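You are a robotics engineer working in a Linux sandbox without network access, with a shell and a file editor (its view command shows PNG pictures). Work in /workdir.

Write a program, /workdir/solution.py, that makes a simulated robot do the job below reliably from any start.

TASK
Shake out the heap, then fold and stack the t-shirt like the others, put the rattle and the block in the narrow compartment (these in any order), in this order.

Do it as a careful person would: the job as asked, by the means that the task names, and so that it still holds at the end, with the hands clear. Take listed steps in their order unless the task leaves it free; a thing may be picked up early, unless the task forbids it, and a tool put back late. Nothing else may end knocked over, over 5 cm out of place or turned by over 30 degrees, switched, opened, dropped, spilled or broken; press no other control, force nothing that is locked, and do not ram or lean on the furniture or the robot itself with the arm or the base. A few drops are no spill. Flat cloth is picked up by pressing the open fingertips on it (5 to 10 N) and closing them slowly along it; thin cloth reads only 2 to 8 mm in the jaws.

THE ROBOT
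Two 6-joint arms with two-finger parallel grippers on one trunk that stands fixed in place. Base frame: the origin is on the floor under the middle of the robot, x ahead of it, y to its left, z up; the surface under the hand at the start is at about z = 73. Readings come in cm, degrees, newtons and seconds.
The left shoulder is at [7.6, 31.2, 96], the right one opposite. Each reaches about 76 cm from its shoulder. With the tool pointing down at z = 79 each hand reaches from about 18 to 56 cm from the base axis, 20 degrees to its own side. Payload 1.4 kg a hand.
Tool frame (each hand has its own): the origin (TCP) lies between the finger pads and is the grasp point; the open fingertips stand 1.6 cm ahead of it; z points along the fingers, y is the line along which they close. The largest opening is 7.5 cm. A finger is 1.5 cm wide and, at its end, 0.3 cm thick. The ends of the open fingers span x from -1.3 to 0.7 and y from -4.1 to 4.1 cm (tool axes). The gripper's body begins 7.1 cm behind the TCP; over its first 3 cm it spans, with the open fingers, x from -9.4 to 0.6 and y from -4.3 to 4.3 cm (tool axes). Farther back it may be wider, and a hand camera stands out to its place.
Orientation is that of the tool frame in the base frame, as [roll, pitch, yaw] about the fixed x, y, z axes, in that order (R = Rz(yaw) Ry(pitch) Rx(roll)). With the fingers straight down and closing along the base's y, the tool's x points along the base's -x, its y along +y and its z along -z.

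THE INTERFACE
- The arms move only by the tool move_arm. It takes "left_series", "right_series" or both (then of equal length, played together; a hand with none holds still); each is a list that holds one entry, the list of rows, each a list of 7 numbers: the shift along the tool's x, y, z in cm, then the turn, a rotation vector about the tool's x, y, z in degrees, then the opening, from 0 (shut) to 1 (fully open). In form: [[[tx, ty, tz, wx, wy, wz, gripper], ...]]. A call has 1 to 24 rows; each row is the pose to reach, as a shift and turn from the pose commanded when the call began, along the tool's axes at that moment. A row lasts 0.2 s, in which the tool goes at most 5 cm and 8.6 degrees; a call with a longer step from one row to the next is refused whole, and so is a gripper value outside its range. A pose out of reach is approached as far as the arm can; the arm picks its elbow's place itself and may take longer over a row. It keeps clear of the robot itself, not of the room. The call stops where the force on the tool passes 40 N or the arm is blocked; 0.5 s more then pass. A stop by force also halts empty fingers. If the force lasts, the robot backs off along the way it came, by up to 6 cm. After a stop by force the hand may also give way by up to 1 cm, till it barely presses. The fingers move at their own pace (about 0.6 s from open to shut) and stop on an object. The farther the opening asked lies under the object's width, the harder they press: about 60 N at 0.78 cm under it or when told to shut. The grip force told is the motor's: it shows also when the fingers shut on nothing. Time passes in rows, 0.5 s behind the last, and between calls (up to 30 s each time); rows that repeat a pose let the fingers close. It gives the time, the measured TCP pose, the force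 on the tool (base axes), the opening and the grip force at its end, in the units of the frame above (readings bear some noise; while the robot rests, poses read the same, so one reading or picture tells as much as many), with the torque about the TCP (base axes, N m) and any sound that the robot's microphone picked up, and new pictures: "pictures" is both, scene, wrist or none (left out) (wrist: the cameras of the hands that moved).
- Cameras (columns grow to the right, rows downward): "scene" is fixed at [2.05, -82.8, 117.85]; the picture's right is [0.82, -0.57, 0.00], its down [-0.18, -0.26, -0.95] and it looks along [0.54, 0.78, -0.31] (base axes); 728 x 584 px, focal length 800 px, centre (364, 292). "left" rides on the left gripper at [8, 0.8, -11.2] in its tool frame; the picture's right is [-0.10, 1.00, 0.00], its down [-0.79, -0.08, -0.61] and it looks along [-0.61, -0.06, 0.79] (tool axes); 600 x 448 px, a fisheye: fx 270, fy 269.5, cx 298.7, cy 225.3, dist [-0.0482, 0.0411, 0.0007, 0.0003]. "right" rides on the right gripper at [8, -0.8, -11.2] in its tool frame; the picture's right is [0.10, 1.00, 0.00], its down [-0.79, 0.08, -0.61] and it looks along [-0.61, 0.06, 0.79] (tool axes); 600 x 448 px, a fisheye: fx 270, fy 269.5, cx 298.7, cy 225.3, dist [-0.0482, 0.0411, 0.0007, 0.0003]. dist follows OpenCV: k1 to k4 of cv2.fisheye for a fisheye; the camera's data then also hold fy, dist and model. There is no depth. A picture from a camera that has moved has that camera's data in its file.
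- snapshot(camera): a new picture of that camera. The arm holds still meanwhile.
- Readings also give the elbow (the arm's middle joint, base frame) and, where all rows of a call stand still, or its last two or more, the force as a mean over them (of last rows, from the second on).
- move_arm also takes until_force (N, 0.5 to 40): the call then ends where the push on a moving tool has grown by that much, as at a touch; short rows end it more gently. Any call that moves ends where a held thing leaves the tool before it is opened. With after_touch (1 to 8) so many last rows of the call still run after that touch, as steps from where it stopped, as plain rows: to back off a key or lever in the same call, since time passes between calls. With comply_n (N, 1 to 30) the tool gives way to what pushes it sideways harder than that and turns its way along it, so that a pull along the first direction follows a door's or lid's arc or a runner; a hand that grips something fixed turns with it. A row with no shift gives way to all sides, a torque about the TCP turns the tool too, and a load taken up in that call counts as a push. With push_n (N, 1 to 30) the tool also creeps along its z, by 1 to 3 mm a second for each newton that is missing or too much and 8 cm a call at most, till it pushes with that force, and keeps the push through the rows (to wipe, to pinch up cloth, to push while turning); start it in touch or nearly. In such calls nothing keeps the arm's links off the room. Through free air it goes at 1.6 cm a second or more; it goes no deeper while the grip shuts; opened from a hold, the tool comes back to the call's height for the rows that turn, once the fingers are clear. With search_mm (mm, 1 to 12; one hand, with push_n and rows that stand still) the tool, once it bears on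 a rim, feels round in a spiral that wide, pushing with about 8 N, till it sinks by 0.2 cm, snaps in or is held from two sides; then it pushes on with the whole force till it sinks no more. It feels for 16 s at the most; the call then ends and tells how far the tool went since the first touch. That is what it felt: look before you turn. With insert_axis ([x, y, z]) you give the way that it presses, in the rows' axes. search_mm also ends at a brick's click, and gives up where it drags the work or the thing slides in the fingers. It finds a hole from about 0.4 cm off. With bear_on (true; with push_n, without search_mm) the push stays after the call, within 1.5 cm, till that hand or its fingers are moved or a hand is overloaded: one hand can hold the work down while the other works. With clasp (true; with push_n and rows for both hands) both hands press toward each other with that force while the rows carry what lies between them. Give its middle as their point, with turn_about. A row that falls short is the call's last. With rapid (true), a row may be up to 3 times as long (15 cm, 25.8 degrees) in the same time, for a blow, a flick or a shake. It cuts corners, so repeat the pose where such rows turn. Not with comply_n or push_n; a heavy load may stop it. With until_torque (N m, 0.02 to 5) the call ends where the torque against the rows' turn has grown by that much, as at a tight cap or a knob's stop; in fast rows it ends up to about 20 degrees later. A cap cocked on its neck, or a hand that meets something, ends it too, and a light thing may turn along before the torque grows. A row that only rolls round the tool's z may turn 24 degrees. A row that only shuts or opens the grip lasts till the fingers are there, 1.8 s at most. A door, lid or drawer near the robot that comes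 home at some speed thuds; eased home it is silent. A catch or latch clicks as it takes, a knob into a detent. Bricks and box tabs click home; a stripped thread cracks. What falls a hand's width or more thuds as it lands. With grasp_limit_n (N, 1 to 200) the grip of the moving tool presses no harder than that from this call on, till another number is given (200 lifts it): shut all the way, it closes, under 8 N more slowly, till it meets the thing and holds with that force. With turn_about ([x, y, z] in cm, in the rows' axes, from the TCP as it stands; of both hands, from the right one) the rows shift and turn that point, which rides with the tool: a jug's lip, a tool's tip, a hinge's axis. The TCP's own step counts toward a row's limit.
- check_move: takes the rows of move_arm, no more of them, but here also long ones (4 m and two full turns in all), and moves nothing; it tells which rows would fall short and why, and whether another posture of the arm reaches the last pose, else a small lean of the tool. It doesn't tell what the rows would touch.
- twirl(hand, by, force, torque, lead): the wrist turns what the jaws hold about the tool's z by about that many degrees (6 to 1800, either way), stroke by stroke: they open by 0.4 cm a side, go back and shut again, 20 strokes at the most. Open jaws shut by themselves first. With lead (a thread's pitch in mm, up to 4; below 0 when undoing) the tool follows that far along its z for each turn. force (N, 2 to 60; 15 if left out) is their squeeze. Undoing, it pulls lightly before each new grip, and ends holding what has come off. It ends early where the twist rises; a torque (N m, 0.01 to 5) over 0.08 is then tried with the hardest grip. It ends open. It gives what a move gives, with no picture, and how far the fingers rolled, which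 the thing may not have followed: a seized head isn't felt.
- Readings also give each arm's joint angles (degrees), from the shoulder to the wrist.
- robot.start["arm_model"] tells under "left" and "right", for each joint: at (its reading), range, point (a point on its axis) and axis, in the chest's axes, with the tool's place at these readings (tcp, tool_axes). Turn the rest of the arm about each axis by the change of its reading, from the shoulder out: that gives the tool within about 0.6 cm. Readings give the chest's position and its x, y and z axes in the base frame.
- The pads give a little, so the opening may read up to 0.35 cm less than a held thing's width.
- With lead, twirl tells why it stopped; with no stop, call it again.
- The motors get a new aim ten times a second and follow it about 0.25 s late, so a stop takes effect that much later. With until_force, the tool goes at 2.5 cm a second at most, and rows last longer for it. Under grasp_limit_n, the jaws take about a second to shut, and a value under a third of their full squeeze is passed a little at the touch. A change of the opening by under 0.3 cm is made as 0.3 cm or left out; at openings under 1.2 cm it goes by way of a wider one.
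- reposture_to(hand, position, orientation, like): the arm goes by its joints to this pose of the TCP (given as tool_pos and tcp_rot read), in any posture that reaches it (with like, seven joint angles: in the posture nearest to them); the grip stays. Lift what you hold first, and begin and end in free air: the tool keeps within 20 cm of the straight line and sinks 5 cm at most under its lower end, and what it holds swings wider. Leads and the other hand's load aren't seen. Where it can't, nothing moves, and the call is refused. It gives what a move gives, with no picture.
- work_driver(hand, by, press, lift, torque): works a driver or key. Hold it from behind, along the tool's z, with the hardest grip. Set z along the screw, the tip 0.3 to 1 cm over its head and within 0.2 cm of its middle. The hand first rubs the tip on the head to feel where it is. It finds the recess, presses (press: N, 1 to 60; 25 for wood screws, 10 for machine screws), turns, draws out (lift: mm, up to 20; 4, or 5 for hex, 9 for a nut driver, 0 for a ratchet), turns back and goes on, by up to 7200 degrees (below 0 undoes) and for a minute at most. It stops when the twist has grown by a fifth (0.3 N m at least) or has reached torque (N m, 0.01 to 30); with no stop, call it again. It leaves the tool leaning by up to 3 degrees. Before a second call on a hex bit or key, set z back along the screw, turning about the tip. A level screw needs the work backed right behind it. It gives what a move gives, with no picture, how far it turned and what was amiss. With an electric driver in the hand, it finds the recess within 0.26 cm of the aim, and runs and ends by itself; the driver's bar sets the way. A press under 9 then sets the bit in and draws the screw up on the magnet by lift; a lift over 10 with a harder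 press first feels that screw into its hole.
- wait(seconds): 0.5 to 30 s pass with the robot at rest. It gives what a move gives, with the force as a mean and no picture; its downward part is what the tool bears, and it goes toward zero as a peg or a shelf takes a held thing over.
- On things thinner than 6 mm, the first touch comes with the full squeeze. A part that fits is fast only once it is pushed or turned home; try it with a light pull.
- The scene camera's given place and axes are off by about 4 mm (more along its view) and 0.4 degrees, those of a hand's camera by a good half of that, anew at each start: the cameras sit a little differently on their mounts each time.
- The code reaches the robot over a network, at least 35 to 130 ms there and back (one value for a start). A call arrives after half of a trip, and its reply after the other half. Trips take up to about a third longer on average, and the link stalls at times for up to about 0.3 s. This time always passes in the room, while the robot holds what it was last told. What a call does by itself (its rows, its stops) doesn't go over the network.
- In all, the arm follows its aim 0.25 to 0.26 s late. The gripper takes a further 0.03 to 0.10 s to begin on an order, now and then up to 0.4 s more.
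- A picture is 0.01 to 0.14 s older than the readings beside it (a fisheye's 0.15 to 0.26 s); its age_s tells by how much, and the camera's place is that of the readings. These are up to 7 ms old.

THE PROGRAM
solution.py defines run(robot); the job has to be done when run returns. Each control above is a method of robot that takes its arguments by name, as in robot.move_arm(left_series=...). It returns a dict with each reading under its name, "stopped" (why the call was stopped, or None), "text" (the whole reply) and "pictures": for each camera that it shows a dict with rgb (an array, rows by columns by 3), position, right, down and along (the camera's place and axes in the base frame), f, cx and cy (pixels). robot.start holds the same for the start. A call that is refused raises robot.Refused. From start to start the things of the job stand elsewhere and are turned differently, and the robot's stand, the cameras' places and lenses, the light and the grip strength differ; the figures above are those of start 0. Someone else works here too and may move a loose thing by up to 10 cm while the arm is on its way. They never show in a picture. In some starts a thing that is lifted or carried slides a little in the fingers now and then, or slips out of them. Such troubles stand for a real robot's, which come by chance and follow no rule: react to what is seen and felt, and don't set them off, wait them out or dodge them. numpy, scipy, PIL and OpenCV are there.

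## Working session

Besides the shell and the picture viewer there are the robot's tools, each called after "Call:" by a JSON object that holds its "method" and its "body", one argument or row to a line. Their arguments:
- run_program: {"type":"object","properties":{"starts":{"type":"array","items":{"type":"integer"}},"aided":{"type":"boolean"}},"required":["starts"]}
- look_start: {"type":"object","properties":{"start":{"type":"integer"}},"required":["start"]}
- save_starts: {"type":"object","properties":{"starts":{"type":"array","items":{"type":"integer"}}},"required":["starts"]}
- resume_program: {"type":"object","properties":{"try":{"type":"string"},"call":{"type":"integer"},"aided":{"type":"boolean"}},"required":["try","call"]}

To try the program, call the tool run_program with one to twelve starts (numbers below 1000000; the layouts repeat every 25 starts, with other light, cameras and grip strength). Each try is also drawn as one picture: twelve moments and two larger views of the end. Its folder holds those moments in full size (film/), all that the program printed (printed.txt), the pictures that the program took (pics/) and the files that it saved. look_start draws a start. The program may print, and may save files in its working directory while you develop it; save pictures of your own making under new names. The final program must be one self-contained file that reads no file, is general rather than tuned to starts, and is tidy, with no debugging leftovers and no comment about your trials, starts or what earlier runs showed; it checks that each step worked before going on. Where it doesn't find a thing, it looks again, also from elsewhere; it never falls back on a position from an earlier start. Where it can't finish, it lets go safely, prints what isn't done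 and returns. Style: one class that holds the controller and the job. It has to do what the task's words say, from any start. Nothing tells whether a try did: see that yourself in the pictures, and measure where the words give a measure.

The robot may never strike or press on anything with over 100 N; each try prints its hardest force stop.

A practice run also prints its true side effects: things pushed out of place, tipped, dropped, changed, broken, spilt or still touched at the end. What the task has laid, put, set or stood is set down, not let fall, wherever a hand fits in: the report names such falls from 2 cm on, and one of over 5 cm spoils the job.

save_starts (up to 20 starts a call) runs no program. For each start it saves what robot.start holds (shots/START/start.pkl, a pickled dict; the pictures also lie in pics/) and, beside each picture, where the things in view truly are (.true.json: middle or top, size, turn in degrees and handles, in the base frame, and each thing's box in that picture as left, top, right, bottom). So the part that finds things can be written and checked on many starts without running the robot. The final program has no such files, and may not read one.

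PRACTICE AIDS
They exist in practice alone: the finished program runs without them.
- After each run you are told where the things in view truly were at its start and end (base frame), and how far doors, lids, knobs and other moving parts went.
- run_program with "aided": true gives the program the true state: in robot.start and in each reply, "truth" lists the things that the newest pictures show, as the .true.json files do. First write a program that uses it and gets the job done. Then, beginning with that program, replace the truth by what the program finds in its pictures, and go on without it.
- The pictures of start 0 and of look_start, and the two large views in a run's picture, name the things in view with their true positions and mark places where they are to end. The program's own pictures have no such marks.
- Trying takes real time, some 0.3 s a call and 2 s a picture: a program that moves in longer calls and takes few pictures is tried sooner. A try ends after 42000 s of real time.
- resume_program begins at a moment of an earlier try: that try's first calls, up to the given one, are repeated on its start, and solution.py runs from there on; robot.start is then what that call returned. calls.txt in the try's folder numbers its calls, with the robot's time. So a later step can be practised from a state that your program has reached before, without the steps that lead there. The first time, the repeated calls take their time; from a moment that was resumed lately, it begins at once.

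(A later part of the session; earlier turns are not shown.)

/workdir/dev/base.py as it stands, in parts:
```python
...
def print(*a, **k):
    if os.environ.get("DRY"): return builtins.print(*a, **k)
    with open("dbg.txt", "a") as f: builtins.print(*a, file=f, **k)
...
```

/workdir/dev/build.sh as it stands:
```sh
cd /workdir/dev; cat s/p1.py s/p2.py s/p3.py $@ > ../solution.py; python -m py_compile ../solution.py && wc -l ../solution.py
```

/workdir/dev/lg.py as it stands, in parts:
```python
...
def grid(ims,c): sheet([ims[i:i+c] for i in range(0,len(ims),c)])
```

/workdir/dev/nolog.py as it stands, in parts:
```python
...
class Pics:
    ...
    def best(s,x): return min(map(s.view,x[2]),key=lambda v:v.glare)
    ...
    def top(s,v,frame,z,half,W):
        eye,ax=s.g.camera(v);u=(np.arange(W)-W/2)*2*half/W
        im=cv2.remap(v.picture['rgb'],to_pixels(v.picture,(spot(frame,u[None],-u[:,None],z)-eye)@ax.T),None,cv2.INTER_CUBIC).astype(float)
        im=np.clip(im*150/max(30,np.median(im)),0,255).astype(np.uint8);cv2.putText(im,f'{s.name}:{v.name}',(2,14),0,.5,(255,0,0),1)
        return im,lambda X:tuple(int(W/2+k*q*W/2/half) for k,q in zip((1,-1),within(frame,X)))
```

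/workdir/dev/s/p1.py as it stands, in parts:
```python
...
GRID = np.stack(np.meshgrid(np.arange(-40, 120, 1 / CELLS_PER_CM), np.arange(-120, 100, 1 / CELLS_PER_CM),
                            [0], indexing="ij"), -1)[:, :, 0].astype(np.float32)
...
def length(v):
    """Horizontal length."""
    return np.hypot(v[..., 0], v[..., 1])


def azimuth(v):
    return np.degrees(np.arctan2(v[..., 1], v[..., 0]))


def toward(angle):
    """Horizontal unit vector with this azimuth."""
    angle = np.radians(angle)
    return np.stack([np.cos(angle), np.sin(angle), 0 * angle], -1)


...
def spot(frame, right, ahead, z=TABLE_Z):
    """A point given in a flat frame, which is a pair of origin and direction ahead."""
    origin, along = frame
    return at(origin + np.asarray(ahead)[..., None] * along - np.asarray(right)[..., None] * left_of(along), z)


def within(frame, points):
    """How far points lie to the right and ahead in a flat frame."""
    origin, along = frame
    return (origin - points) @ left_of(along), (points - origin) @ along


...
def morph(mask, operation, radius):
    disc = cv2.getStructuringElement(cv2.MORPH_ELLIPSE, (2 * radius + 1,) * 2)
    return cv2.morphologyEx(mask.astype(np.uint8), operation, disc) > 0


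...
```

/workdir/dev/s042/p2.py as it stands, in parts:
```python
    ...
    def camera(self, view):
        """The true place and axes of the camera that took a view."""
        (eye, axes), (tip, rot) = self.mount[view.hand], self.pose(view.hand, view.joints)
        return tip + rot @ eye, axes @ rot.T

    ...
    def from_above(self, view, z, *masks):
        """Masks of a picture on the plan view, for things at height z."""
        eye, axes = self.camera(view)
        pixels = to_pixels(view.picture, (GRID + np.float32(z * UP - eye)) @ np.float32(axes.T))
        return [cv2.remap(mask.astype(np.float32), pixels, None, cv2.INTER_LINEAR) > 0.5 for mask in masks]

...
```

View /tmp/v.png

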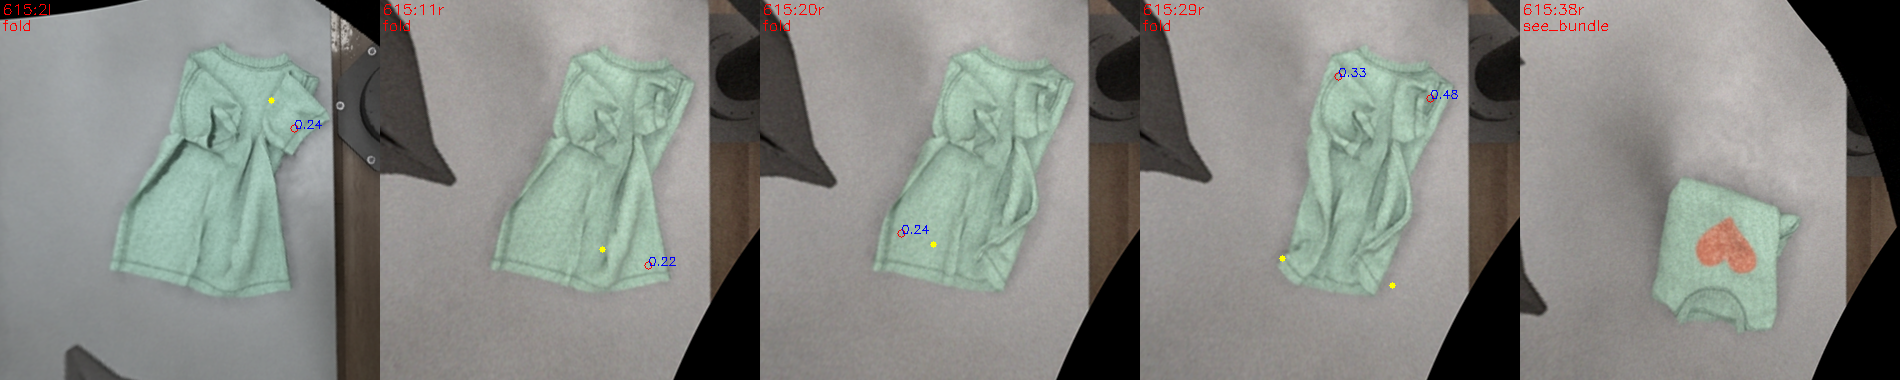

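```bash
cd /workdir/dev; bash build.sh; awk 'length>120' ../solution.py | wc -l; python -m pyflakes ../solution.py 2>&1 | head; diff -r s042 s; timeout 500 python dry2.py "[4,8,9,19,2]" 2>&1 | tail -6
```

```text
1739 ../solution.py
0
python3.13: No module named pyflakes
diff -r s042/p1.py s/p1.py
616c616
<     def level(point, closing, slack, lean, outward=0 * UP):
---
>     def level(point, closing, slack, lean, outward=0 * UP, most_lean=50):
618c618
<         side, off, leans = combinations((90, -90), range(-slack, slack + 1, 5), range(-30, 51, 4))
---
>         side, off, leans = combinations((90, -90), range(-slack, slack + 1, 5), range(-30, most_lean + 1, 4))
diff -r s042/p3.py s/p3.py
79c79
<     def pinch_poses(self, grips, opening, lean):
---
>     def pinch_poses(self, grips, opening, lean, most_lean=50):
85,86c85,87
<         rots, cost = self.choose({hand: self.level(at(point, TABLE_Z + 0.2), closing, slack, lean, outward[hand])
<                                   for hand, (point, _, closing, slack) in grips.items()})
---
>         options = {hand: self.level(at(point, TABLE_Z + 0.2), closing, slack, lean, outward[hand], most_lean)
>                    for hand, (point, _, closing, slack) in grips.items()}
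>         rots, cost = self.choose(options)
90c91
<     def pinch(self, grips, opening, lean, least=0.14):
---
>     def pinch(self, grips, opening, lean, least=0.14, most_lean=50):
92c93
<         goals, cost = self.pinch_poses(grips, opening, lean)
---
>         goals, cost = self.pinch_poses(grips, opening, lean, most_lean)
275,276c276,277
<         """Stroke the laid shirt toward its collar and its sleeves till it lies open. Returns its frame."""
<         cloth, strokes = self.see_shirt(shirt), STROKES[:3]
---
>         """Stroke the laid shirt open, harder each time unless that drags it round. Returns its frame."""
>         cloth, strokes, deeper = self.see_shirt(shirt), STROKES[:3], 0.0
280c281
<         for deeper, slack in ((0, 0.5), (0.15, 2), (0.25, 3.5)):
---
>         for slack in (0.5, 2, 3.5):
282c283
<             cloth = self.see_shirt(shirt)
---
>             cloth, before = self.see_shirt(shirt), azimuth(shirt[1])
288a290
>             deeper += 0.13 if abs(wrap(azimuth(shirt[1]) - before)) < 5 else -0.2
324a327,333
>     def refold_sleeve(self, shirt, cloth):
>         """Fold in a sleeve that has fallen back, on the side where the chest juts out most over the waist."""
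>         x, y = within(shirt, cloth)
>         chest, waist = x[np.abs(y - 26) < 3], [x[np.abs(y - level) < 0.5] for level in range(15, 23)]
>         side = max((-1, 1), key=lambda side: np.max(side * chest) - min(np.max(side * row) for row in waist))
>         self.fold_sleeve((spot(shirt, side * (7 + np.min(side * chest)), 0), shirt[1]), cloth, side)
> 
346a356,357
>             elif np.ptp(chest) > 20 + slack:
>                 self.refold_sleeve(shirt, cloth)
400c411
<         held = self.pinch(self.end_grips(cloth, fold, (4.4, 4.7), 3.5, 2.5, 0), 0.9, 33, 0.5)
---
>         held = self.pinch(self.end_grips(cloth, fold, (4.4, 4.7), 3.5, 2.5, 0), 0.9, 33, least=0.5, most_lean=42)
468,469c479,480
<         if np.abs(overhangs).max() > 2.5:
<             raise RuntimeError("the shirt's edges are off those of the pile")
---
>         if np.abs([*overhangs, *overhangs.reshape(2, 2).sum(1)]).max() > 2.5:
>             raise RuntimeError("the shirt's size or edges are off those of the pile")
754c765,767
<         if holding:
---
>         down = {hand: (at(tip, self.ground(tip, 2) + 1.5), rot) for hand, (tip, rot) in holding.items()
>                 if tip[2] > self.ground(tip, 2) + 1.5}
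>         if down:
756,757c769
<                 self.trace([{hand: (at(tip, min(tip[2], self.ground(tip, 2) + 1.5)), rot)
<                              for hand, (tip, rot) in holding.items()}], 2.5)
---
>                 self.trace([down], 2.5)
4 a 225 T 389+22 toys 4 fold=5/10,g5.3 stack=10/15,g3.9 lay=6:47/0:10 
8 a 215 T 423+23 toys 4 fold=5/10,g4.7 stack=0/5,g5.4 lay=6:48/0:17 
Not done: keeping the shirt clear of the robot (the tray's place lies under its beam).
9 a 220 T 401+23 toys 5 fold=5/10,g5.4 stack=0/5,g5.5 lay=0:42/0:17 
19 a 225 T 420+22 toys 4 fold=5/10,g5.2 stack=10/10,g4.5 lay=5:47/0:10 
2 a 180 T 437+24 toys 6 fold=0/0,g7.5 stack=0/0,g7.8 lay=0:33/11:24 
```

```bash
cd /workdir/dev; cp ../solution.py final_050.py; rm -rf s050; cp -r s s050; md5sum final_050.py
```

```text
f9f9c30454d51f5e63e15f0b7591e2fa  final_050.py
```

Call:
{"method": "run_program", "body": {
  "starts": [624,625,626,627,628,629,630,631,632,633,634,635]
}}

```text
start 624: the program ran to its end; ended at 435 s after 227 calls; force stops 0; side effects: none; picture: runs/050_start624/film.png
truly, at the start (base frame, cm): green baby t-shirt middle [36.6, 13.4, 75.3], its own corners (two of the hem, then the upper outer ends) [[27.5, 12.6, 73.2], [33.7, 5.8, 74.5], [40.9, 3.9, 74.1], [34.4, 23.9, 73.1]], the middle of its top edge [46.8, 8.6, 74.5], 24% lying open; rattle middle [57.2, 55.4, 74.6], turned 93.0 degrees; narrow compartment top [53.1, -25.8, 73.6], turned -110.0 degrees; block middle [26.5, 52.6, 74.9], turned 27.0 degrees; folded baby t-shirt middle [36.3, -20.0, 76.6], turned -109.0 degrees; folded baby t-shirt middle [36.6, -19.7, 74.6], turned -112.0 degrees; wooden gift tray middle [41.0, -21.3, 74.3], turned -110.0 degrees
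truly, at the end (base frame, cm): green baby t-shirt middle [35.6, -19.8, 78.9], its own corners (two of the hem, then the upper outer ends) [[43.0, -21.6, 78.5], [39.5, -20.7, 79.0], [42.7, -20.7, 78.7], [34.6, -12.4, 78.5]], the middle of its top edge [44.7, -23.5, 77.8], 29% lying open; rattle middle [51.4, -29.6, 75.2], turned 70.0 degrees; narrow compartment top [52.9, -25.9, 73.6], turned -110.0 degrees; block middle [54.9, -19.8, 75.5], turned -79.0 degrees; folded baby t-shirt middle [35.9, -20.4, 76.6], turned -110.0 degrees; folded baby t-shirt middle [36.4, -19.9, 74.6], turned -111.0 degrees; wooden gift tray middle [40.8, -21.5, 74.3], turned -110.0 degrees
truly, parts that move: light switch rocker turns from -7 (shut) to 7 (open) degrees: -7 at the start, -7 to -7 on the way, -7 at the end

start 625: the program ran to its end; ended at 426 s after 238 calls; force stops 0; side effects: none; picture: runs/050_start625/film.png
truly, at the start (base frame, cm): green baby t-shirt middle [44.4, 3.1, 75.3], its own corners (two of the hem, then the upper outer ends) [[35.4, 2.1, 73.2], [41.7, -4.5, 74.5], [49.0, -6.2, 74.1], [41.9, 13.6, 73.1]], the middle of its top edge [54.7, -1.3, 74.5], 24% lying open; rattle middle [42.5, 17.4, 74.6], turned -37.0 degrees; narrow compartment top [62.3, -28.6, 73.6], turned -84.0 degrees; block middle [57.9, 27.3, 74.9], turned 166.0 degrees; folded baby t-shirt middle [44.7, -30.8, 76.6], turned -83.0 degrees; folded baby t-shirt middle [45.2, -29.9, 74.6], turned -86.0 degrees; wooden gift tray middle [49.5, -29.9, 74.3], turned -84.0 degrees
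truly, at the end (base frame, cm): green baby t-shirt middle [42.7, -31.1, 78.9], its own corners (two of the hem, then the upper outer ends) [[48.6, -30.1, 78.5], [48.0, -32.7, 78.4], [47.8, -27.6, 79.2], [49.0, -31.4, 78.3]], the middle of its top edge [52.8, -29.9, 77.8], 29% lying open; rattle middle [60.8, -33.2, 75.2], turned -83.0 degrees; narrow compartment top [61.4, -28.7, 73.6], turned -84.0 degrees; block middle [60.1, -23.1, 75.5], turned 97.0 degrees; folded baby t-shirt middle [43.7, -31.3, 76.6], turned -83.0 degrees
truly, parts that move: light switch rocker turns from -7 (shut) to 7 (open) degrees: -7 at the start, -7 to -7 on the way, -7 at the end

start 626: the program ran to its end; ended at 391 s after 221 calls; force stops 0; side effects: none; picture: runs/050_start626/film.png
truly, at the start (base frame, cm): green baby t-shirt middle [53.4, -0.4, 75.3], its own corners (two of the hem, then the upper outer ends) [[45.0, -3.9, 73.2], [52.9, -8.5, 74.5], [60.4, -8.2, 74.1], [48.2, 9.0, 73.1]], the middle of its top edge [64.5, -1.9, 74.5], 24% lying open; rattle middle [51.9, 24.1, 74.6], turned 118.0 degrees; narrow compartment top [67.8, -37.7, 73.6], turned -106.0 degrees; block middle [43.0, 34.8, 74.9], turned -144.0 degrees; folded baby t-shirt middle [50.7, -33.1, 76.6], turned -105.0 degrees; folded baby t-shirt middle [51.1, -32.8, 74.6], turned -108.0 degrees
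truly, at the end (base frame, cm): green baby t-shirt middle [49.0, -33.5, 79.0], its own corners (two of the hem, then the upper outer ends) [[57.9, -32.2, 78.7], [55.5, -36.4, 78.6], [53.6, -31.3, 79.0], [52.1, -36.6, 79.3]], the middle of its top edge [57.6, -36.9, 78.1], 28% lying open; rattle middle [65.6, -43.0, 75.2], turned -105.0 degrees; narrow compartment top [66.7, -38.2, 73.6], turned -105.0 degrees; block middle [67.9, -33.3, 75.5], turned 135.0 degrees; folded baby t-shirt middle [49.5, -33.9, 76.6], turned -104.0 degrees; folded baby t-shirt middle [49.9, -33.6, 74.6], turned -107.0 degrees; wooden gift tray middle [54.3, -34.8, 74.3], turned -105.0 degrees
truly, parts that move: light switch rocker turns from -7 (shut) to 7 (open) degrees: -7 at the start, -7 to -7 on the way, -7 at the end

start 627: the program ran to its end; ended at 418 s after 236 calls; force stops 0; side effects: none; picture: runs/050_start627/film.png
truly, at the start (base frame, cm): green baby t-shirt middle [39.7, -12.9, 75.3], its own corners (two of the hem, then the upper outer ends) [[30.6, -12.1, 73.2], [35.5, -19.8, 74.5], [42.3, -23.0, 74.1], [39.4, -2.2, 73.1]], the middle of its top edge [48.9, -19.4, 74.5], 24% lying open; rattle middle [43.2, 22.1, 74.6], turned -107.0 degrees; narrow compartment top [50.3, -52.3, 73.6], turned -85.0 degrees; block middle [32.3, 22.9, 74.9], turned 173.0 degrees; folded baby t-shirt middle [32.7, -54.1, 76.6], turned -84.0 degrees; folded baby t-shirt middle [33.2, -53.3, 74.6], turned -87.0 degrees; wooden gift tray middle [37.5, -53.3, 74.3], turned -85.0 degrees
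truly, at the end (base frame, cm): green baby t-shirt middle [32.0, -53.6, 79.2], its own corners (two of the hem, then the upper outer ends) [[35.6, -52.8, 78.4], [38.3, -57.3, 78.8], [38.4, -49.7, 78.9], [37.6, -55.4, 78.0]], the middle of its top edge [42.9, -54.0, 77.8], 28% lying open; rattle middle [50.7, -56.4, 75.2], turned -87.0 degrees; narrow compartment top [50.6, -52.2, 73.6], turned -86.0 degrees; block middle [50.0, -46.3, 75.5], turned 94.0 degrees; folded baby t-shirt middle [32.9, -53.7, 76.6], turned -85.0 degrees; light switch rocker middle [68.6, 32.0, 114.3], turned to -7.0 degrees (shut -7.0, open 7.0)
truly, parts that move: light switch rocker turns from -7 (shut) to 7 (open) degrees: -7 at the start, -7 to -7 on the way, -7 at the end

start 628: the program ran to its end; ended at 416 s after 221 calls; force stops 0; side effects: none; picture: runs/050_start628/film.png
truly, at the start (base frame, cm): green baby t-shirt middle [30.7, -10.5, 75.3], its own corners (two of the hem, then the upper outer ends) [[21.6, -10.7, 73.2], [27.3, -17.8, 74.5], [34.4, -20.2, 74.1], [29.3, 0.1, 73.1]], the middle of its top edge [40.6, -15.9, 74.5], 24% lying open; rattle middle [40.9, 24.5, 74.6], turned 109.0 degrees; narrow compartment top [55.1, -43.7, 73.6], turned -85.0 degrees; block middle [29.3, 21.2, 74.9], turned 170.0 degrees; folded baby t-shirt middle [37.4, -45.6, 76.6], turned -84.0 degrees; folded baby t-shirt middle [37.9, -44.8, 74.6], turned -86.0 degrees; wooden gift tray middle [42.2, -44.8, 74.3], turned -85.0 degrees
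truly, at the end (base frame, cm): green baby t-shirt middle [35.6, -45.9, 79.0], its own corners (two of the hem, then the upper outer ends) [[43.6, -43.8, 79.0], [39.4, -48.8, 78.4], [40.7, -43.6, 78.4], [35.0, -42.7, 78.7]], the middle of its top edge [45.5, -45.7, 77.8], 30% lying open; rattle middle [54.5, -48.1, 75.2], turned -86.0 degrees; narrow compartment top [54.7, -43.7, 73.6], turned -86.0 degrees; block middle [53.5, -37.9, 75.5], turned -176.0 degrees; folded baby t-shirt middle [37.0, -45.4, 76.6], turned -85.0 degrees; folded baby t-shirt middle [37.6, -44.6, 74.6], turned -87.0 degrees; wooden gift tray middle [41.9, -44.6, 74.3], turned -86.0 degrees
truly, parts that move: light switch rocker turns from -7 (shut) to 7 (open) degrees: -7 at the start, -7 to -7 on the way, -7 at the end

start 629: the program ran to its end; ended at 467 s after 239 calls; force stops 0; side effects: none; picture: runs/050_start629/film.png
truly, at the start (base frame, cm): green baby t-shirt middle [35.3, -29.7, 75.3], its own corners (two of the hem, then the upper outer ends) [[26.6, -27.1, 73.2], [29.8, -35.7, 74.5], [35.8, -40.1, 74.1], [37.2, -19.2, 73.1]], the middle of its top edge [43.0, -38.0, 74.5], 24% lying open; rattle middle [70.5, -25.7, 74.6], turned -153.0 degrees; narrow compartment top [28.4, -63.4, 73.6], turned -127.0 degrees; block middle [71.0, 4.5, 74.9], turned -92.0 degrees; folded baby t-shirt middle [14.0, -53.0, 76.6], turned -126.0 degrees; folded baby t-shirt middle [15.0, -52.7, 74.6], turned -128.0 degrees; wooden gift tray middle [18.1, -55.6, 74.3], turned -127.0 degrees
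truly, at the end (base frame, cm): green baby t-shirt middle [11.7, -57.9, 79.3], its own corners (two of the hem, then the upper outer ends) [[21.6, -60.3, 77.9], [14.4, -61.5, 79.7], [18.6, -61.3, 79.5], [16.5, -59.2, 79.6]], the middle of its top edge [21.7, -56.5, 78.7], 29% lying open; rattle middle [30.1, -66.3, 75.2], turned 70.0 degrees; narrow compartment top [30.7, -62.8, 73.6], turned -110.0 degrees; block middle [33.5, -56.4, 75.5], turned 161.0 degrees; folded baby t-shirt middle [13.2, -57.1, 76.6], turned -109.0 degrees; folded baby t-shirt middle [14.6, -56.5, 74.6], turned -111.0 degrees; wooden gift tray middle [18.6, -58.4, 74.3], turned -110.0 degrees
truly, parts that move: light switch rocker turns from -7 (shut) to 7 (open) degrees: -7 at the start, -7 to -7 on the way, -7 at the end
Trouble in square up: the shirt's size or edges are off those of the pile.
Trouble in square up: the shirt's size or edges are off those of the pile.
Not done: folding and stacking the shirt neatly (the shirt's size or edges are off those of the pile).

start 630: the program ran to its end; ended at 407 s after 230 calls; force stops 0; side effects: none; picture: runs/050_start630/film.png
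truly, at the start (base frame, cm): green baby t-shirt middle [48.0, -10.4, 75.3], its own corners (two of the hem, then the upper outer ends) [[39.3, -12.9, 73.2], [46.7, -18.3, 74.5], [54.1, -18.8, 74.1], [43.9, -0.5, 73.1]], the middle of its top edge [58.9, -13.0, 74.5], 24% lying open; rattle middle [55.7, 19.3, 74.6], turned -28.0 degrees; narrow compartment top [65.6, -50.7, 73.6], turned -101.0 degrees; block middle [40.2, 23.3, 74.9], turned 59.0 degrees; folded baby t-shirt middle [48.1, -47.8, 76.6], turned -100.0 degrees; folded baby t-shirt middle [48.6, -47.4, 74.6], turned -102.0 degrees
truly, at the end (base frame, cm): green baby t-shirt middle [47.8, -46.3, 79.1], its own corners (two of the hem, then the upper outer ends) [[53.4, -48.1, 78.5], [53.0, -51.4, 78.3], [53.8, -43.3, 79.3], [47.8, -47.6, 78.1]], the middle of its top edge [57.6, -48.9, 77.8], 27% lying open; rattle middle [64.6, -54.7, 75.2], turned 78.0 degrees; narrow compartment top [65.6, -50.3, 73.6], turned -102.0 degrees; block middle [66.6, -44.3, 75.5], turned 3.0 degrees
truly, parts that move: light switch rocker turns from -7 (shut) to 7 (open) degrees: -7 at the start, -7 to -7 on the way, -7 at the end
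Trouble in pack toys: a move was stopped: stopped in row 4 (right hand): the held thing left the tool; the commanded pose is now the measured one.

start 631: the program ran to its end; ended at 453 s after 241 calls; force stops 0; side effects: baby tee is still touched; picture: runs/050_start631/film.png
truly, at the start (base frame, cm): green baby t-shirt middle [41.0, -31.5, 75.3], its own corners (two of the hem, then the upper outer ends) [[33.8, -25.9, 73.2], [33.7, -35.0, 74.5], [37.7, -41.3, 74.1], [46.6, -22.3, 73.1]], the middle of its top edge [45.2, -41.9, 74.5], 24% lying open; rattle middle [58.0, 2.8, 74.6], turned -12.0 degrees; narrow compartment top [24.0, -61.8, 73.6], turned -144.0 degrees; block middle [43.2, -11.3, 74.9], turned -13.0 degrees; folded baby t-shirt middle [13.3, -47.6, 76.6], turned -143.0 degrees; folded baby t-shirt middle [13.9, -47.7, 74.6], turned -145.0 degrees; wooden gift tray middle [16.5, -51.3, 74.3], turned -144.0 degrees
truly, at the end (base frame, cm): green baby t-shirt middle [16.7, -50.9, 79.2], its own corners (two of the hem, then the upper outer ends) [[18.4, -57.5, 78.5], [16.0, -55.4, 78.5], [21.8, -55.0, 78.7], [15.5, -49.5, 78.2]], the middle of its top edge [18.9, -60.0, 77.9], 26% lying open; rattle middle [16.5, -68.7, 75.2], turned -166.0 degrees; narrow compartment top [20.1, -68.2, 73.6], turned -167.0 degrees; block middle [26.4, -66.1, 75.5], turned -77.0 degrees; folded baby t-shirt middle [15.9, -51.0, 76.6], turned -166.0 degrees; folded baby t-shirt middle [16.4, -50.7, 74.6], turned -169.0 degrees; wooden gift tray middle [17.4, -55.6, 74.3], turned -167.0 degrees
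truly, parts that move: light switch rocker turns from -7 (shut) to 7 (open) degrees: -7 at the start, -7 to -7 on the way, -7 at the end
Not done: keeping the shirt clear of the robot (the tray's place lies under its beam).

start 632: the program ran to its end; ended at 452 s after 239 calls; force stops 0; side effects: none; picture: runs/050_start632/film.png
truly, at the start (base frame, cm): green baby t-shirt middle [41.3, -3.2, 75.3], its own corners (two of the hem, then the upper outer ends) [[32.3, -4.2, 73.2], [38.6, -10.8, 74.5], [45.9, -12.5, 74.1], [38.9, 7.3, 73.1]], the middle of its top edge [51.6, -7.6, 74.4], 24% lying open; rattle middle [31.7, 32.6, 74.6], turned 120.0 degrees; narrow compartment top [61.8, -35.4, 73.6], turned -92.0 degrees; block middle [43.2, 16.3, 74.9], turned -137.0 degrees; folded baby t-shirt middle [44.0, -35.2, 76.6], turned -91.0 degrees; folded baby t-shirt middle [44.6, -34.7, 74.6], turned -93.0 degrees; wooden gift tray middle [48.9, -35.0, 74.3], turned -92.0 degrees
truly, at the end (base frame, cm): green baby t-shirt middle [43.3, -35.3, 79.1], its own corners (two of the hem, then the upper outer ends) [[49.6, -36.2, 79.1], [48.8, -37.2, 78.3], [47.5, -30.3, 79.8], [42.9, -35.7, 78.2]], the middle of its top edge [53.0, -35.7, 77.8], 26% lying open; rattle middle [62.0, -39.5, 75.2], turned -91.0 degrees; narrow compartment top [61.5, -35.2, 73.6], turned -91.0 degrees; block middle [62.6, -28.8, 75.5], turned -166.0 degrees; folded baby t-shirt middle [43.8, -35.2, 76.6], turned -90.0 degrees
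truly, parts that move: light switch rocker turns from -7 (shut) to 7 (open) degrees: -7 at the start, -7 to -7 on the way, -7 at the end
Trouble in make room: a move was stopped: stopped in row 3 (right hand): the held thing left the tool; the commanded pose is now the measured one.

start 633: the program ran to its end; ended at 418 s after 209 calls; force stops 0; side effects: none; picture: runs/050_start633/film.png
truly, at the start (base frame, cm): green baby t-shirt middle [33.4, -42.1, 75.3], its own corners (two of the hem, then the upper outer ends) [[24.5, -40.2, 73.2], [28.5, -48.4, 74.5], [34.8, -52.4, 74.1], [34.4, -31.4, 73.1]], the middle of its top edge [41.8, -49.6, 74.5], 24% lying open; rattle middle [57.6, -0.3, 74.6], turned 117.0 degrees; narrow compartment top [23.4, -70.6, 73.6], turned -144.0 degrees; block middle [55.5, -15.6, 74.9], turned 109.0 degrees; folded baby t-shirt middle [12.6, -56.5, 76.6], turned -143.0 degrees; folded baby t-shirt middle [13.3, -56.6, 74.6], turned -145.0 degrees; wooden gift tray middle [15.8, -60.2, 74.3], turned -144.0 degrees
truly, at the end (base frame, cm): green baby t-shirt middle [12.9, -57.6, 78.9], its own corners (two of the hem, then the upper outer ends) [[19.2, -63.9, 78.6], [12.8, -60.4, 79.5], [16.1, -62.7, 78.5], [13.3, -58.6, 78.4]], the middle of its top edge [17.4, -67.1, 77.6], 31% lying open; rattle middle [18.1, -75.6, 75.2], turned -154.0 degrees; narrow compartment top [21.2, -73.9, 73.6], turned -154.0 degrees; block middle [27.0, -71.0, 75.5], turned 27.0 degrees; folded baby t-shirt middle [13.3, -57.9, 76.6], turned -152.0 degrees
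truly, parts that move: light switch rocker turns from -7 (shut) to 7 (open) degrees: -7 at the start, -7 to -7 on the way, -7 at the end

start 634: the program ran to its end; ended at 392 s after 216 calls; force stops 0; side effects: baby tee is still touched; picture: runs/050_start634/film.png
truly, at the start (base frame, cm): green baby t-shirt middle [49.6, -5.7, 75.3], its own corners (two of the hem, then the upper outer ends) [[43.4, 1.0, 73.2], [41.9, -8.0, 74.5], [44.8, -14.9, 74.1], [56.6, 2.4, 73.1]], the middle of its top edge [52.1, -16.7, 74.5], 24% lying open; rattle middle [67.6, 14.9, 74.6], turned -97.0 degrees; narrow compartment top [30.0, -47.1, 73.6], turned -138.0 degrees; block middle [51.2, 21.8, 74.9], turned 148.0 degrees; folded baby t-shirt middle [18.0, -34.1, 76.6], turned -137.0 degrees; folded baby t-shirt middle [18.7, -34.1, 74.6], turned -140.0 degrees; wooden gift tray middle [21.5, -37.5, 74.3], turned -138.0 degrees
truly, at the end (base frame, cm): green baby t-shirt middle [23.6, -34.3, 79.2], its own corners (two of the hem, then the upper outer ends) [[26.4, -37.6, 78.4], [20.1, -44.3, 78.9], [27.5, -37.0, 80.9], [28.6, -34.5, 80.5]], the middle of its top edge [24.0, -42.9, 79.5], 25% lying open; rattle middle [23.5, -53.4, 75.2], turned 15.0 degrees; narrow compartment top [27.5, -52.1, 73.6], turned -165.0 degrees; block middle [33.5, -50.7, 75.5], turned 30.0 degrees; folded baby t-shirt middle [22.4, -35.0, 76.6], turned -164.0 degrees; folded baby t-shirt middle [22.8, -34.9, 74.6], turned -166.0 degrees; wooden gift tray middle [24.1, -39.7, 74.3], turned -165.0 degrees
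truly, parts that move: light switch rocker turns from -7 (shut) to 7 (open) degrees: -7 at the start, -7 to -7 on the way, -7 at the end
Not done: keeping the shirt clear of the robot (the tray's place lies under its beam).

start 635: the program ran to its end; ended at 436 s after 214 calls; force stops 0; side effects: none; picture: runs/050_start635/film.png
truly, at the start (base frame, cm): green baby t-shirt middle [42.3, -37.8, 75.3], its own corners (two of the hem, then the upper outer ends) [[34.8, -32.6, 73.2], [35.3, -41.8, 74.5], [39.6, -47.9, 74.1], [47.4, -28.3, 73.1]], the middle of its top edge [47.1, -48.0, 74.5], 24% lying open; rattle middle [62.8, -11.0, 74.6], turned -171.0 degrees; narrow compartment top [31.7, -71.7, 73.6], turned -131.0 degrees; block middle [44.6, -7.8, 74.9], turned 160.0 degrees; folded baby t-shirt middle [18.0, -60.4, 76.6], turned -130.0 degrees; folded baby t-shirt middle [18.9, -60.3, 74.6], turned -132.0 degrees; wooden gift tray middle [21.9, -63.3, 74.3], turned -131.0 degrees
truly, at the end (base frame, cm): green baby t-shirt middle [17.3, -59.5, 78.9], its own corners (two of the hem, then the upper outer ends) [[25.8, -62.1, 78.4], [19.6, -65.2, 78.5], [22.1, -64.1, 78.3], [21.1, -62.9, 78.1]], the middle of its top edge [25.4, -66.2, 77.8], 30% lying open; rattle middle [30.4, -73.1, 75.2], turned 50.0 degrees; narrow compartment top [32.4, -71.2, 73.6], turned -132.0 degrees; block middle [36.3, -65.6, 75.5], turned 51.0 degrees; folded baby t-shirt middle [18.7, -59.5, 76.6], turned -128.0 degrees; folded baby t-shirt middle [19.5, -59.9, 74.6], turned -132.0 degrees; wooden gift tray middle [22.8, -62.6, 74.3], turned -132.0 degrees
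truly, parts that move: light switch rocker turns from -7 (shut) to 7 (open) degrees: -7 at the start, -7 to -7 on the way, -7 at the end
```

```bash
cd /workdir/dev; python judge.py 050 2>&1 | tail -30
```

```text
624 size 19.1x19.7 edges [ 0.3  0.8 -0.2 -0. ] out 1.1 slant 5 | size 19.1x19.7 edges [ 0.3  0.7 -0.1 -0.1] out 1.1 slant 5
625 size 19.0x20.1 edges [ 0.4  0.6  0.7 -0.4] out 0.8 slant 4 | size 19.0x20.2 edges [ 0.4  0.6  0.5 -0.2] out 0.8 slant 3
626 size 18.8x19.8 edges [ 0.5  0.3  0.1 -0.2] out 0.7 slant 5 | size 18.7x19.7 edges [ 0.4  0.3 -0.  -0.2] out 0.7 slant 3
627 size 18.4x21.1 edges [-0.4  0.8 -0.   1.2] out 1.6 slant 3 | size 18.4x20.8 edges [-0.3  0.7  0.1  0.8] out 1.1 slant 23
628 size 19.6x21.0 edges [0.6 1.1 1.  0.2] out 1.0 slant 4 | size 19.7x20.9 edges [0.4 1.2 0.8 0.2] out 1.0 slant 13
629 size 20.4x20.8 edges [ 1.   1.4  1.6 -0.7] out 2.2 slant 4 | size 20.5x21.1 edges [ 1.1  1.4  1.8 -0.6] out 2.2 slant 6
630 size 17.7x19.5 edges [ 0.3 -0.6 -1.   0.5] out 0.7 slant 3 | size 17.7x19.2 edges [ 0.4 -0.8 -1.   0.3] out 0.6 slant 20
631 size 18.0x18.5 edges [ 0.5 -0.5 -1.4 -0. ] out 1.1 slant 5 | size 17.9x18.2 edges [ 0.3 -0.4 -1.6 -0.2] out 1.2 slant 4
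632 size 17.3x20.0 edges [-0.3 -0.4 -0.4  0.5] out 0.5 slant 3 | size 17.2x20.0 edges [-0.3 -0.5 -0.3  0.4] out 0.5 slant 3
633 size 19.6x20.5 edges [1.2 0.4 0.3 0.3] out 1.0 slant 13 | size 20.1x21.0 edges [1.4 0.7 0.4 0.6] out 1.1 slant 4
634 size 17.8x19.9 edges [-0.2  0.  -0.1  0. ] out 1.1 slant 6 | size 17.4x19.6 edges [-0.2 -0.4 -0.1 -0.1] out 2.2 slant 6
635 size 19.6x20.9 edges [ 0.8  0.8  1.1 -0. ] out 1.2 slant 4 | size 19.7x20.5 edges [ 0.9  0.9  1.3 -0.6] out 1.1 slant 24
```

View /tmp/v.png

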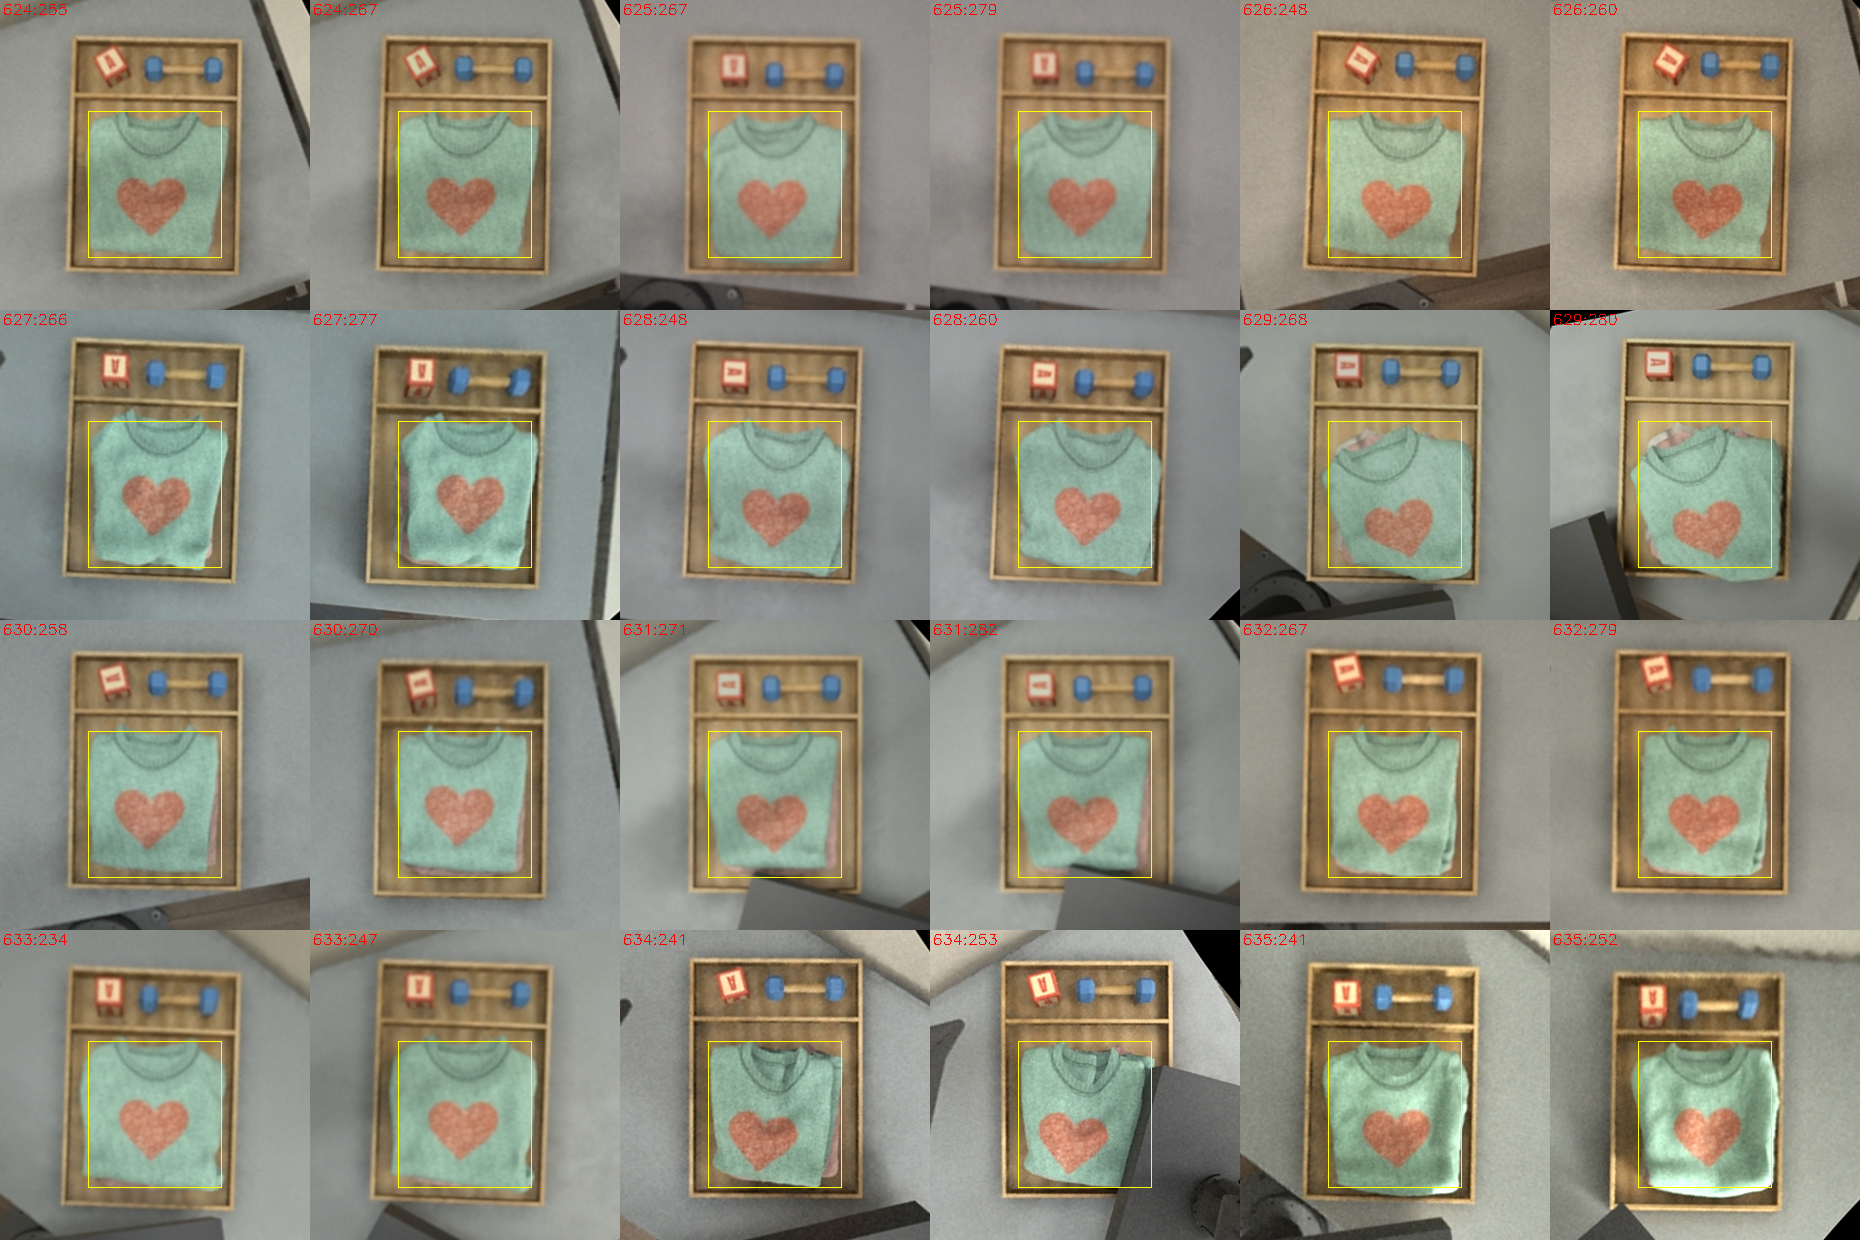

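```bash
cd /workdir/dev; export OMP_NUM_THREADS=1; cat > sq2.py <<'E'
from nolog import *
rows=[]
for a in sys.argv[1:]:
    P=Pics(*a.split(':'));g=P.g;ims=[];seen=False
    print(a,'plan',P.plan[0].round(1),azimuth(P.plan[1]).round(0))
    for x in P.G[P.first:]:
        v=P.best(x);eye,ax=g.camera(v)
        if eye[2]<98: continue
        c=GRID[morph(g.from_above(v,74.5,v.cloth)[0],cv2.MORPH_OPEN,2)]
        if len(c)<3000: continue
        seen|=np.ptp(within(P.plan,c)[0])>36
        if not seen: continue
        on=length(c.mean(0)-spot(P.plan,0,15))>22
        ims.append(P.top(v,(c.mean(0),toward(azimuth(g.home[1])+20)) if on else (spot(P.plan,0,17),P.plan[1]),78.5 if on else 74,18 if on else 26,300)[0])
    rows+=(ims+[ims[0]*0]*18)[:18]
grid(rows,6)
E
python sq2.py 050:629
```

```text
050:629 plan [65.8 -8.8  0. ] -140.0
```

View /tmp/v.png

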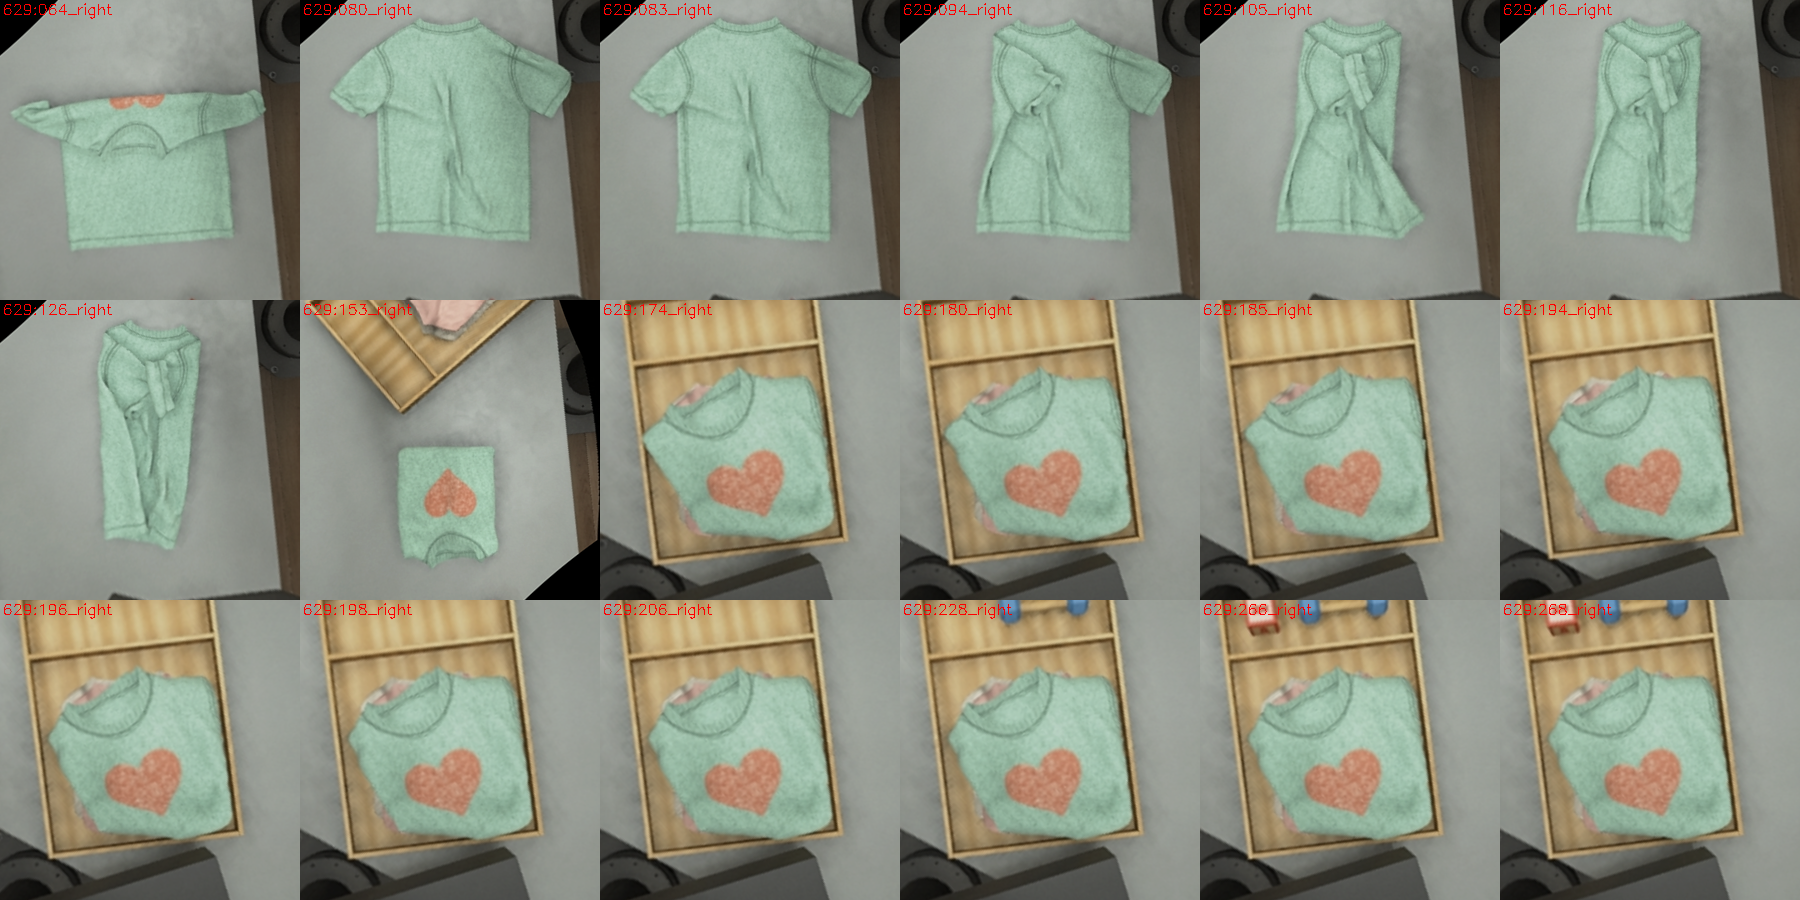

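```bash
cd /workdir; md5sum solution.py dev/final_050.py; wc -l solution.py; ls dev | tr '\n' ' '; ls dev/s; ls | tr '\n' ' ' | tail -c 1500
```

```text
f9f9c30454d51f5e63e15f0b7591e2fa  solution.py
f9f9c30454d51f5e63e15f0b7591e2fa  dev/final_050.py
1739 solution.py
ab.py b1.py bA.py base.py base_old.py bc.py bd.py beam2.py beam3.py beam4.py beam5.py bias.py big.py build.sh bv.py bz.py cache.py cal.pkl cal2.py cal3.py cal4.py calib.py cam.py cb.py cu.py cu2.py cu3.py cuts.py dall.sh data.py dry.py dry2.py dry3.py e.py e1.py e10.py e11.py e12.py e13.py e14.py e15.py e16.py e17.py e18.py e19.py e2.py e20.py e21.py e22.py e23.py e3.py e4.py e5.py e6.py e7.py e8.py e9.py ed.py ev.py f459.py f459b.py fh.py fin.py final_035.py final_041.py final_042.py final_050.py fr.py fr2.py fv.py gp.py hc.py heap.py hem2.py hemall.py hf.py hg.py hm.py judge.py k1.py lay.py layouts.pkl lg.py lib.py mklay.py mkres.py mkres2.py mode.sh multi.py nk.py nolog.py oe.py oe2.py ol.py om.py pd.py pick.py pk.py pm.py po.py po2.py ps.py pw.py pw2.py px.py r1.py r2.py rsy.py s s020 s021 s022 s023 s024 s025 s026 s027 s028 s029 s030 s031 s032 s033 s034 s034b s035 s038b s041 s042 s050 se.py seg.py seq.py sf.py sh.py sh2.py sh3.py show.py sm.py sm2.py sm3.py sp.py sq.py sq2.py st3.py st4.py st5.py sv.py sz.py t.py t1.py t10.py t11.py t12.py t13.py t14.py t15.py t16.py t17.py t18.py t19.py t2.py t20.py t21.py t22.py t23.py t24.py t25.py t26.py t27.py t28.py t29.py t3.py t30.py t31.py t32.py t33.py t34.py t35.py t36.py t37.py t38.py t39.py t4.py t40.py t41.py t42.py t43.py t44.py t45.py t46.py t47.py t48.py t49.py t5.py t50.py t51.py t52.py t53.py t54.py t55.py t56.py t57.py t58.py t59.py t6.py t60.py t61.py t62.py t63.py t64.py t7.py t8.py t9.py tab.py tb.py tcal.py theap.py tidy1.py tk.py tl.py tm.py tops.py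 ts.py ttab.py ttip.py ty.py var.py var0.py varT.py vis.py wrap.py p1.py
p2.py
p3.py
__pycache__ dev pics runs shots solution.py start0 
```

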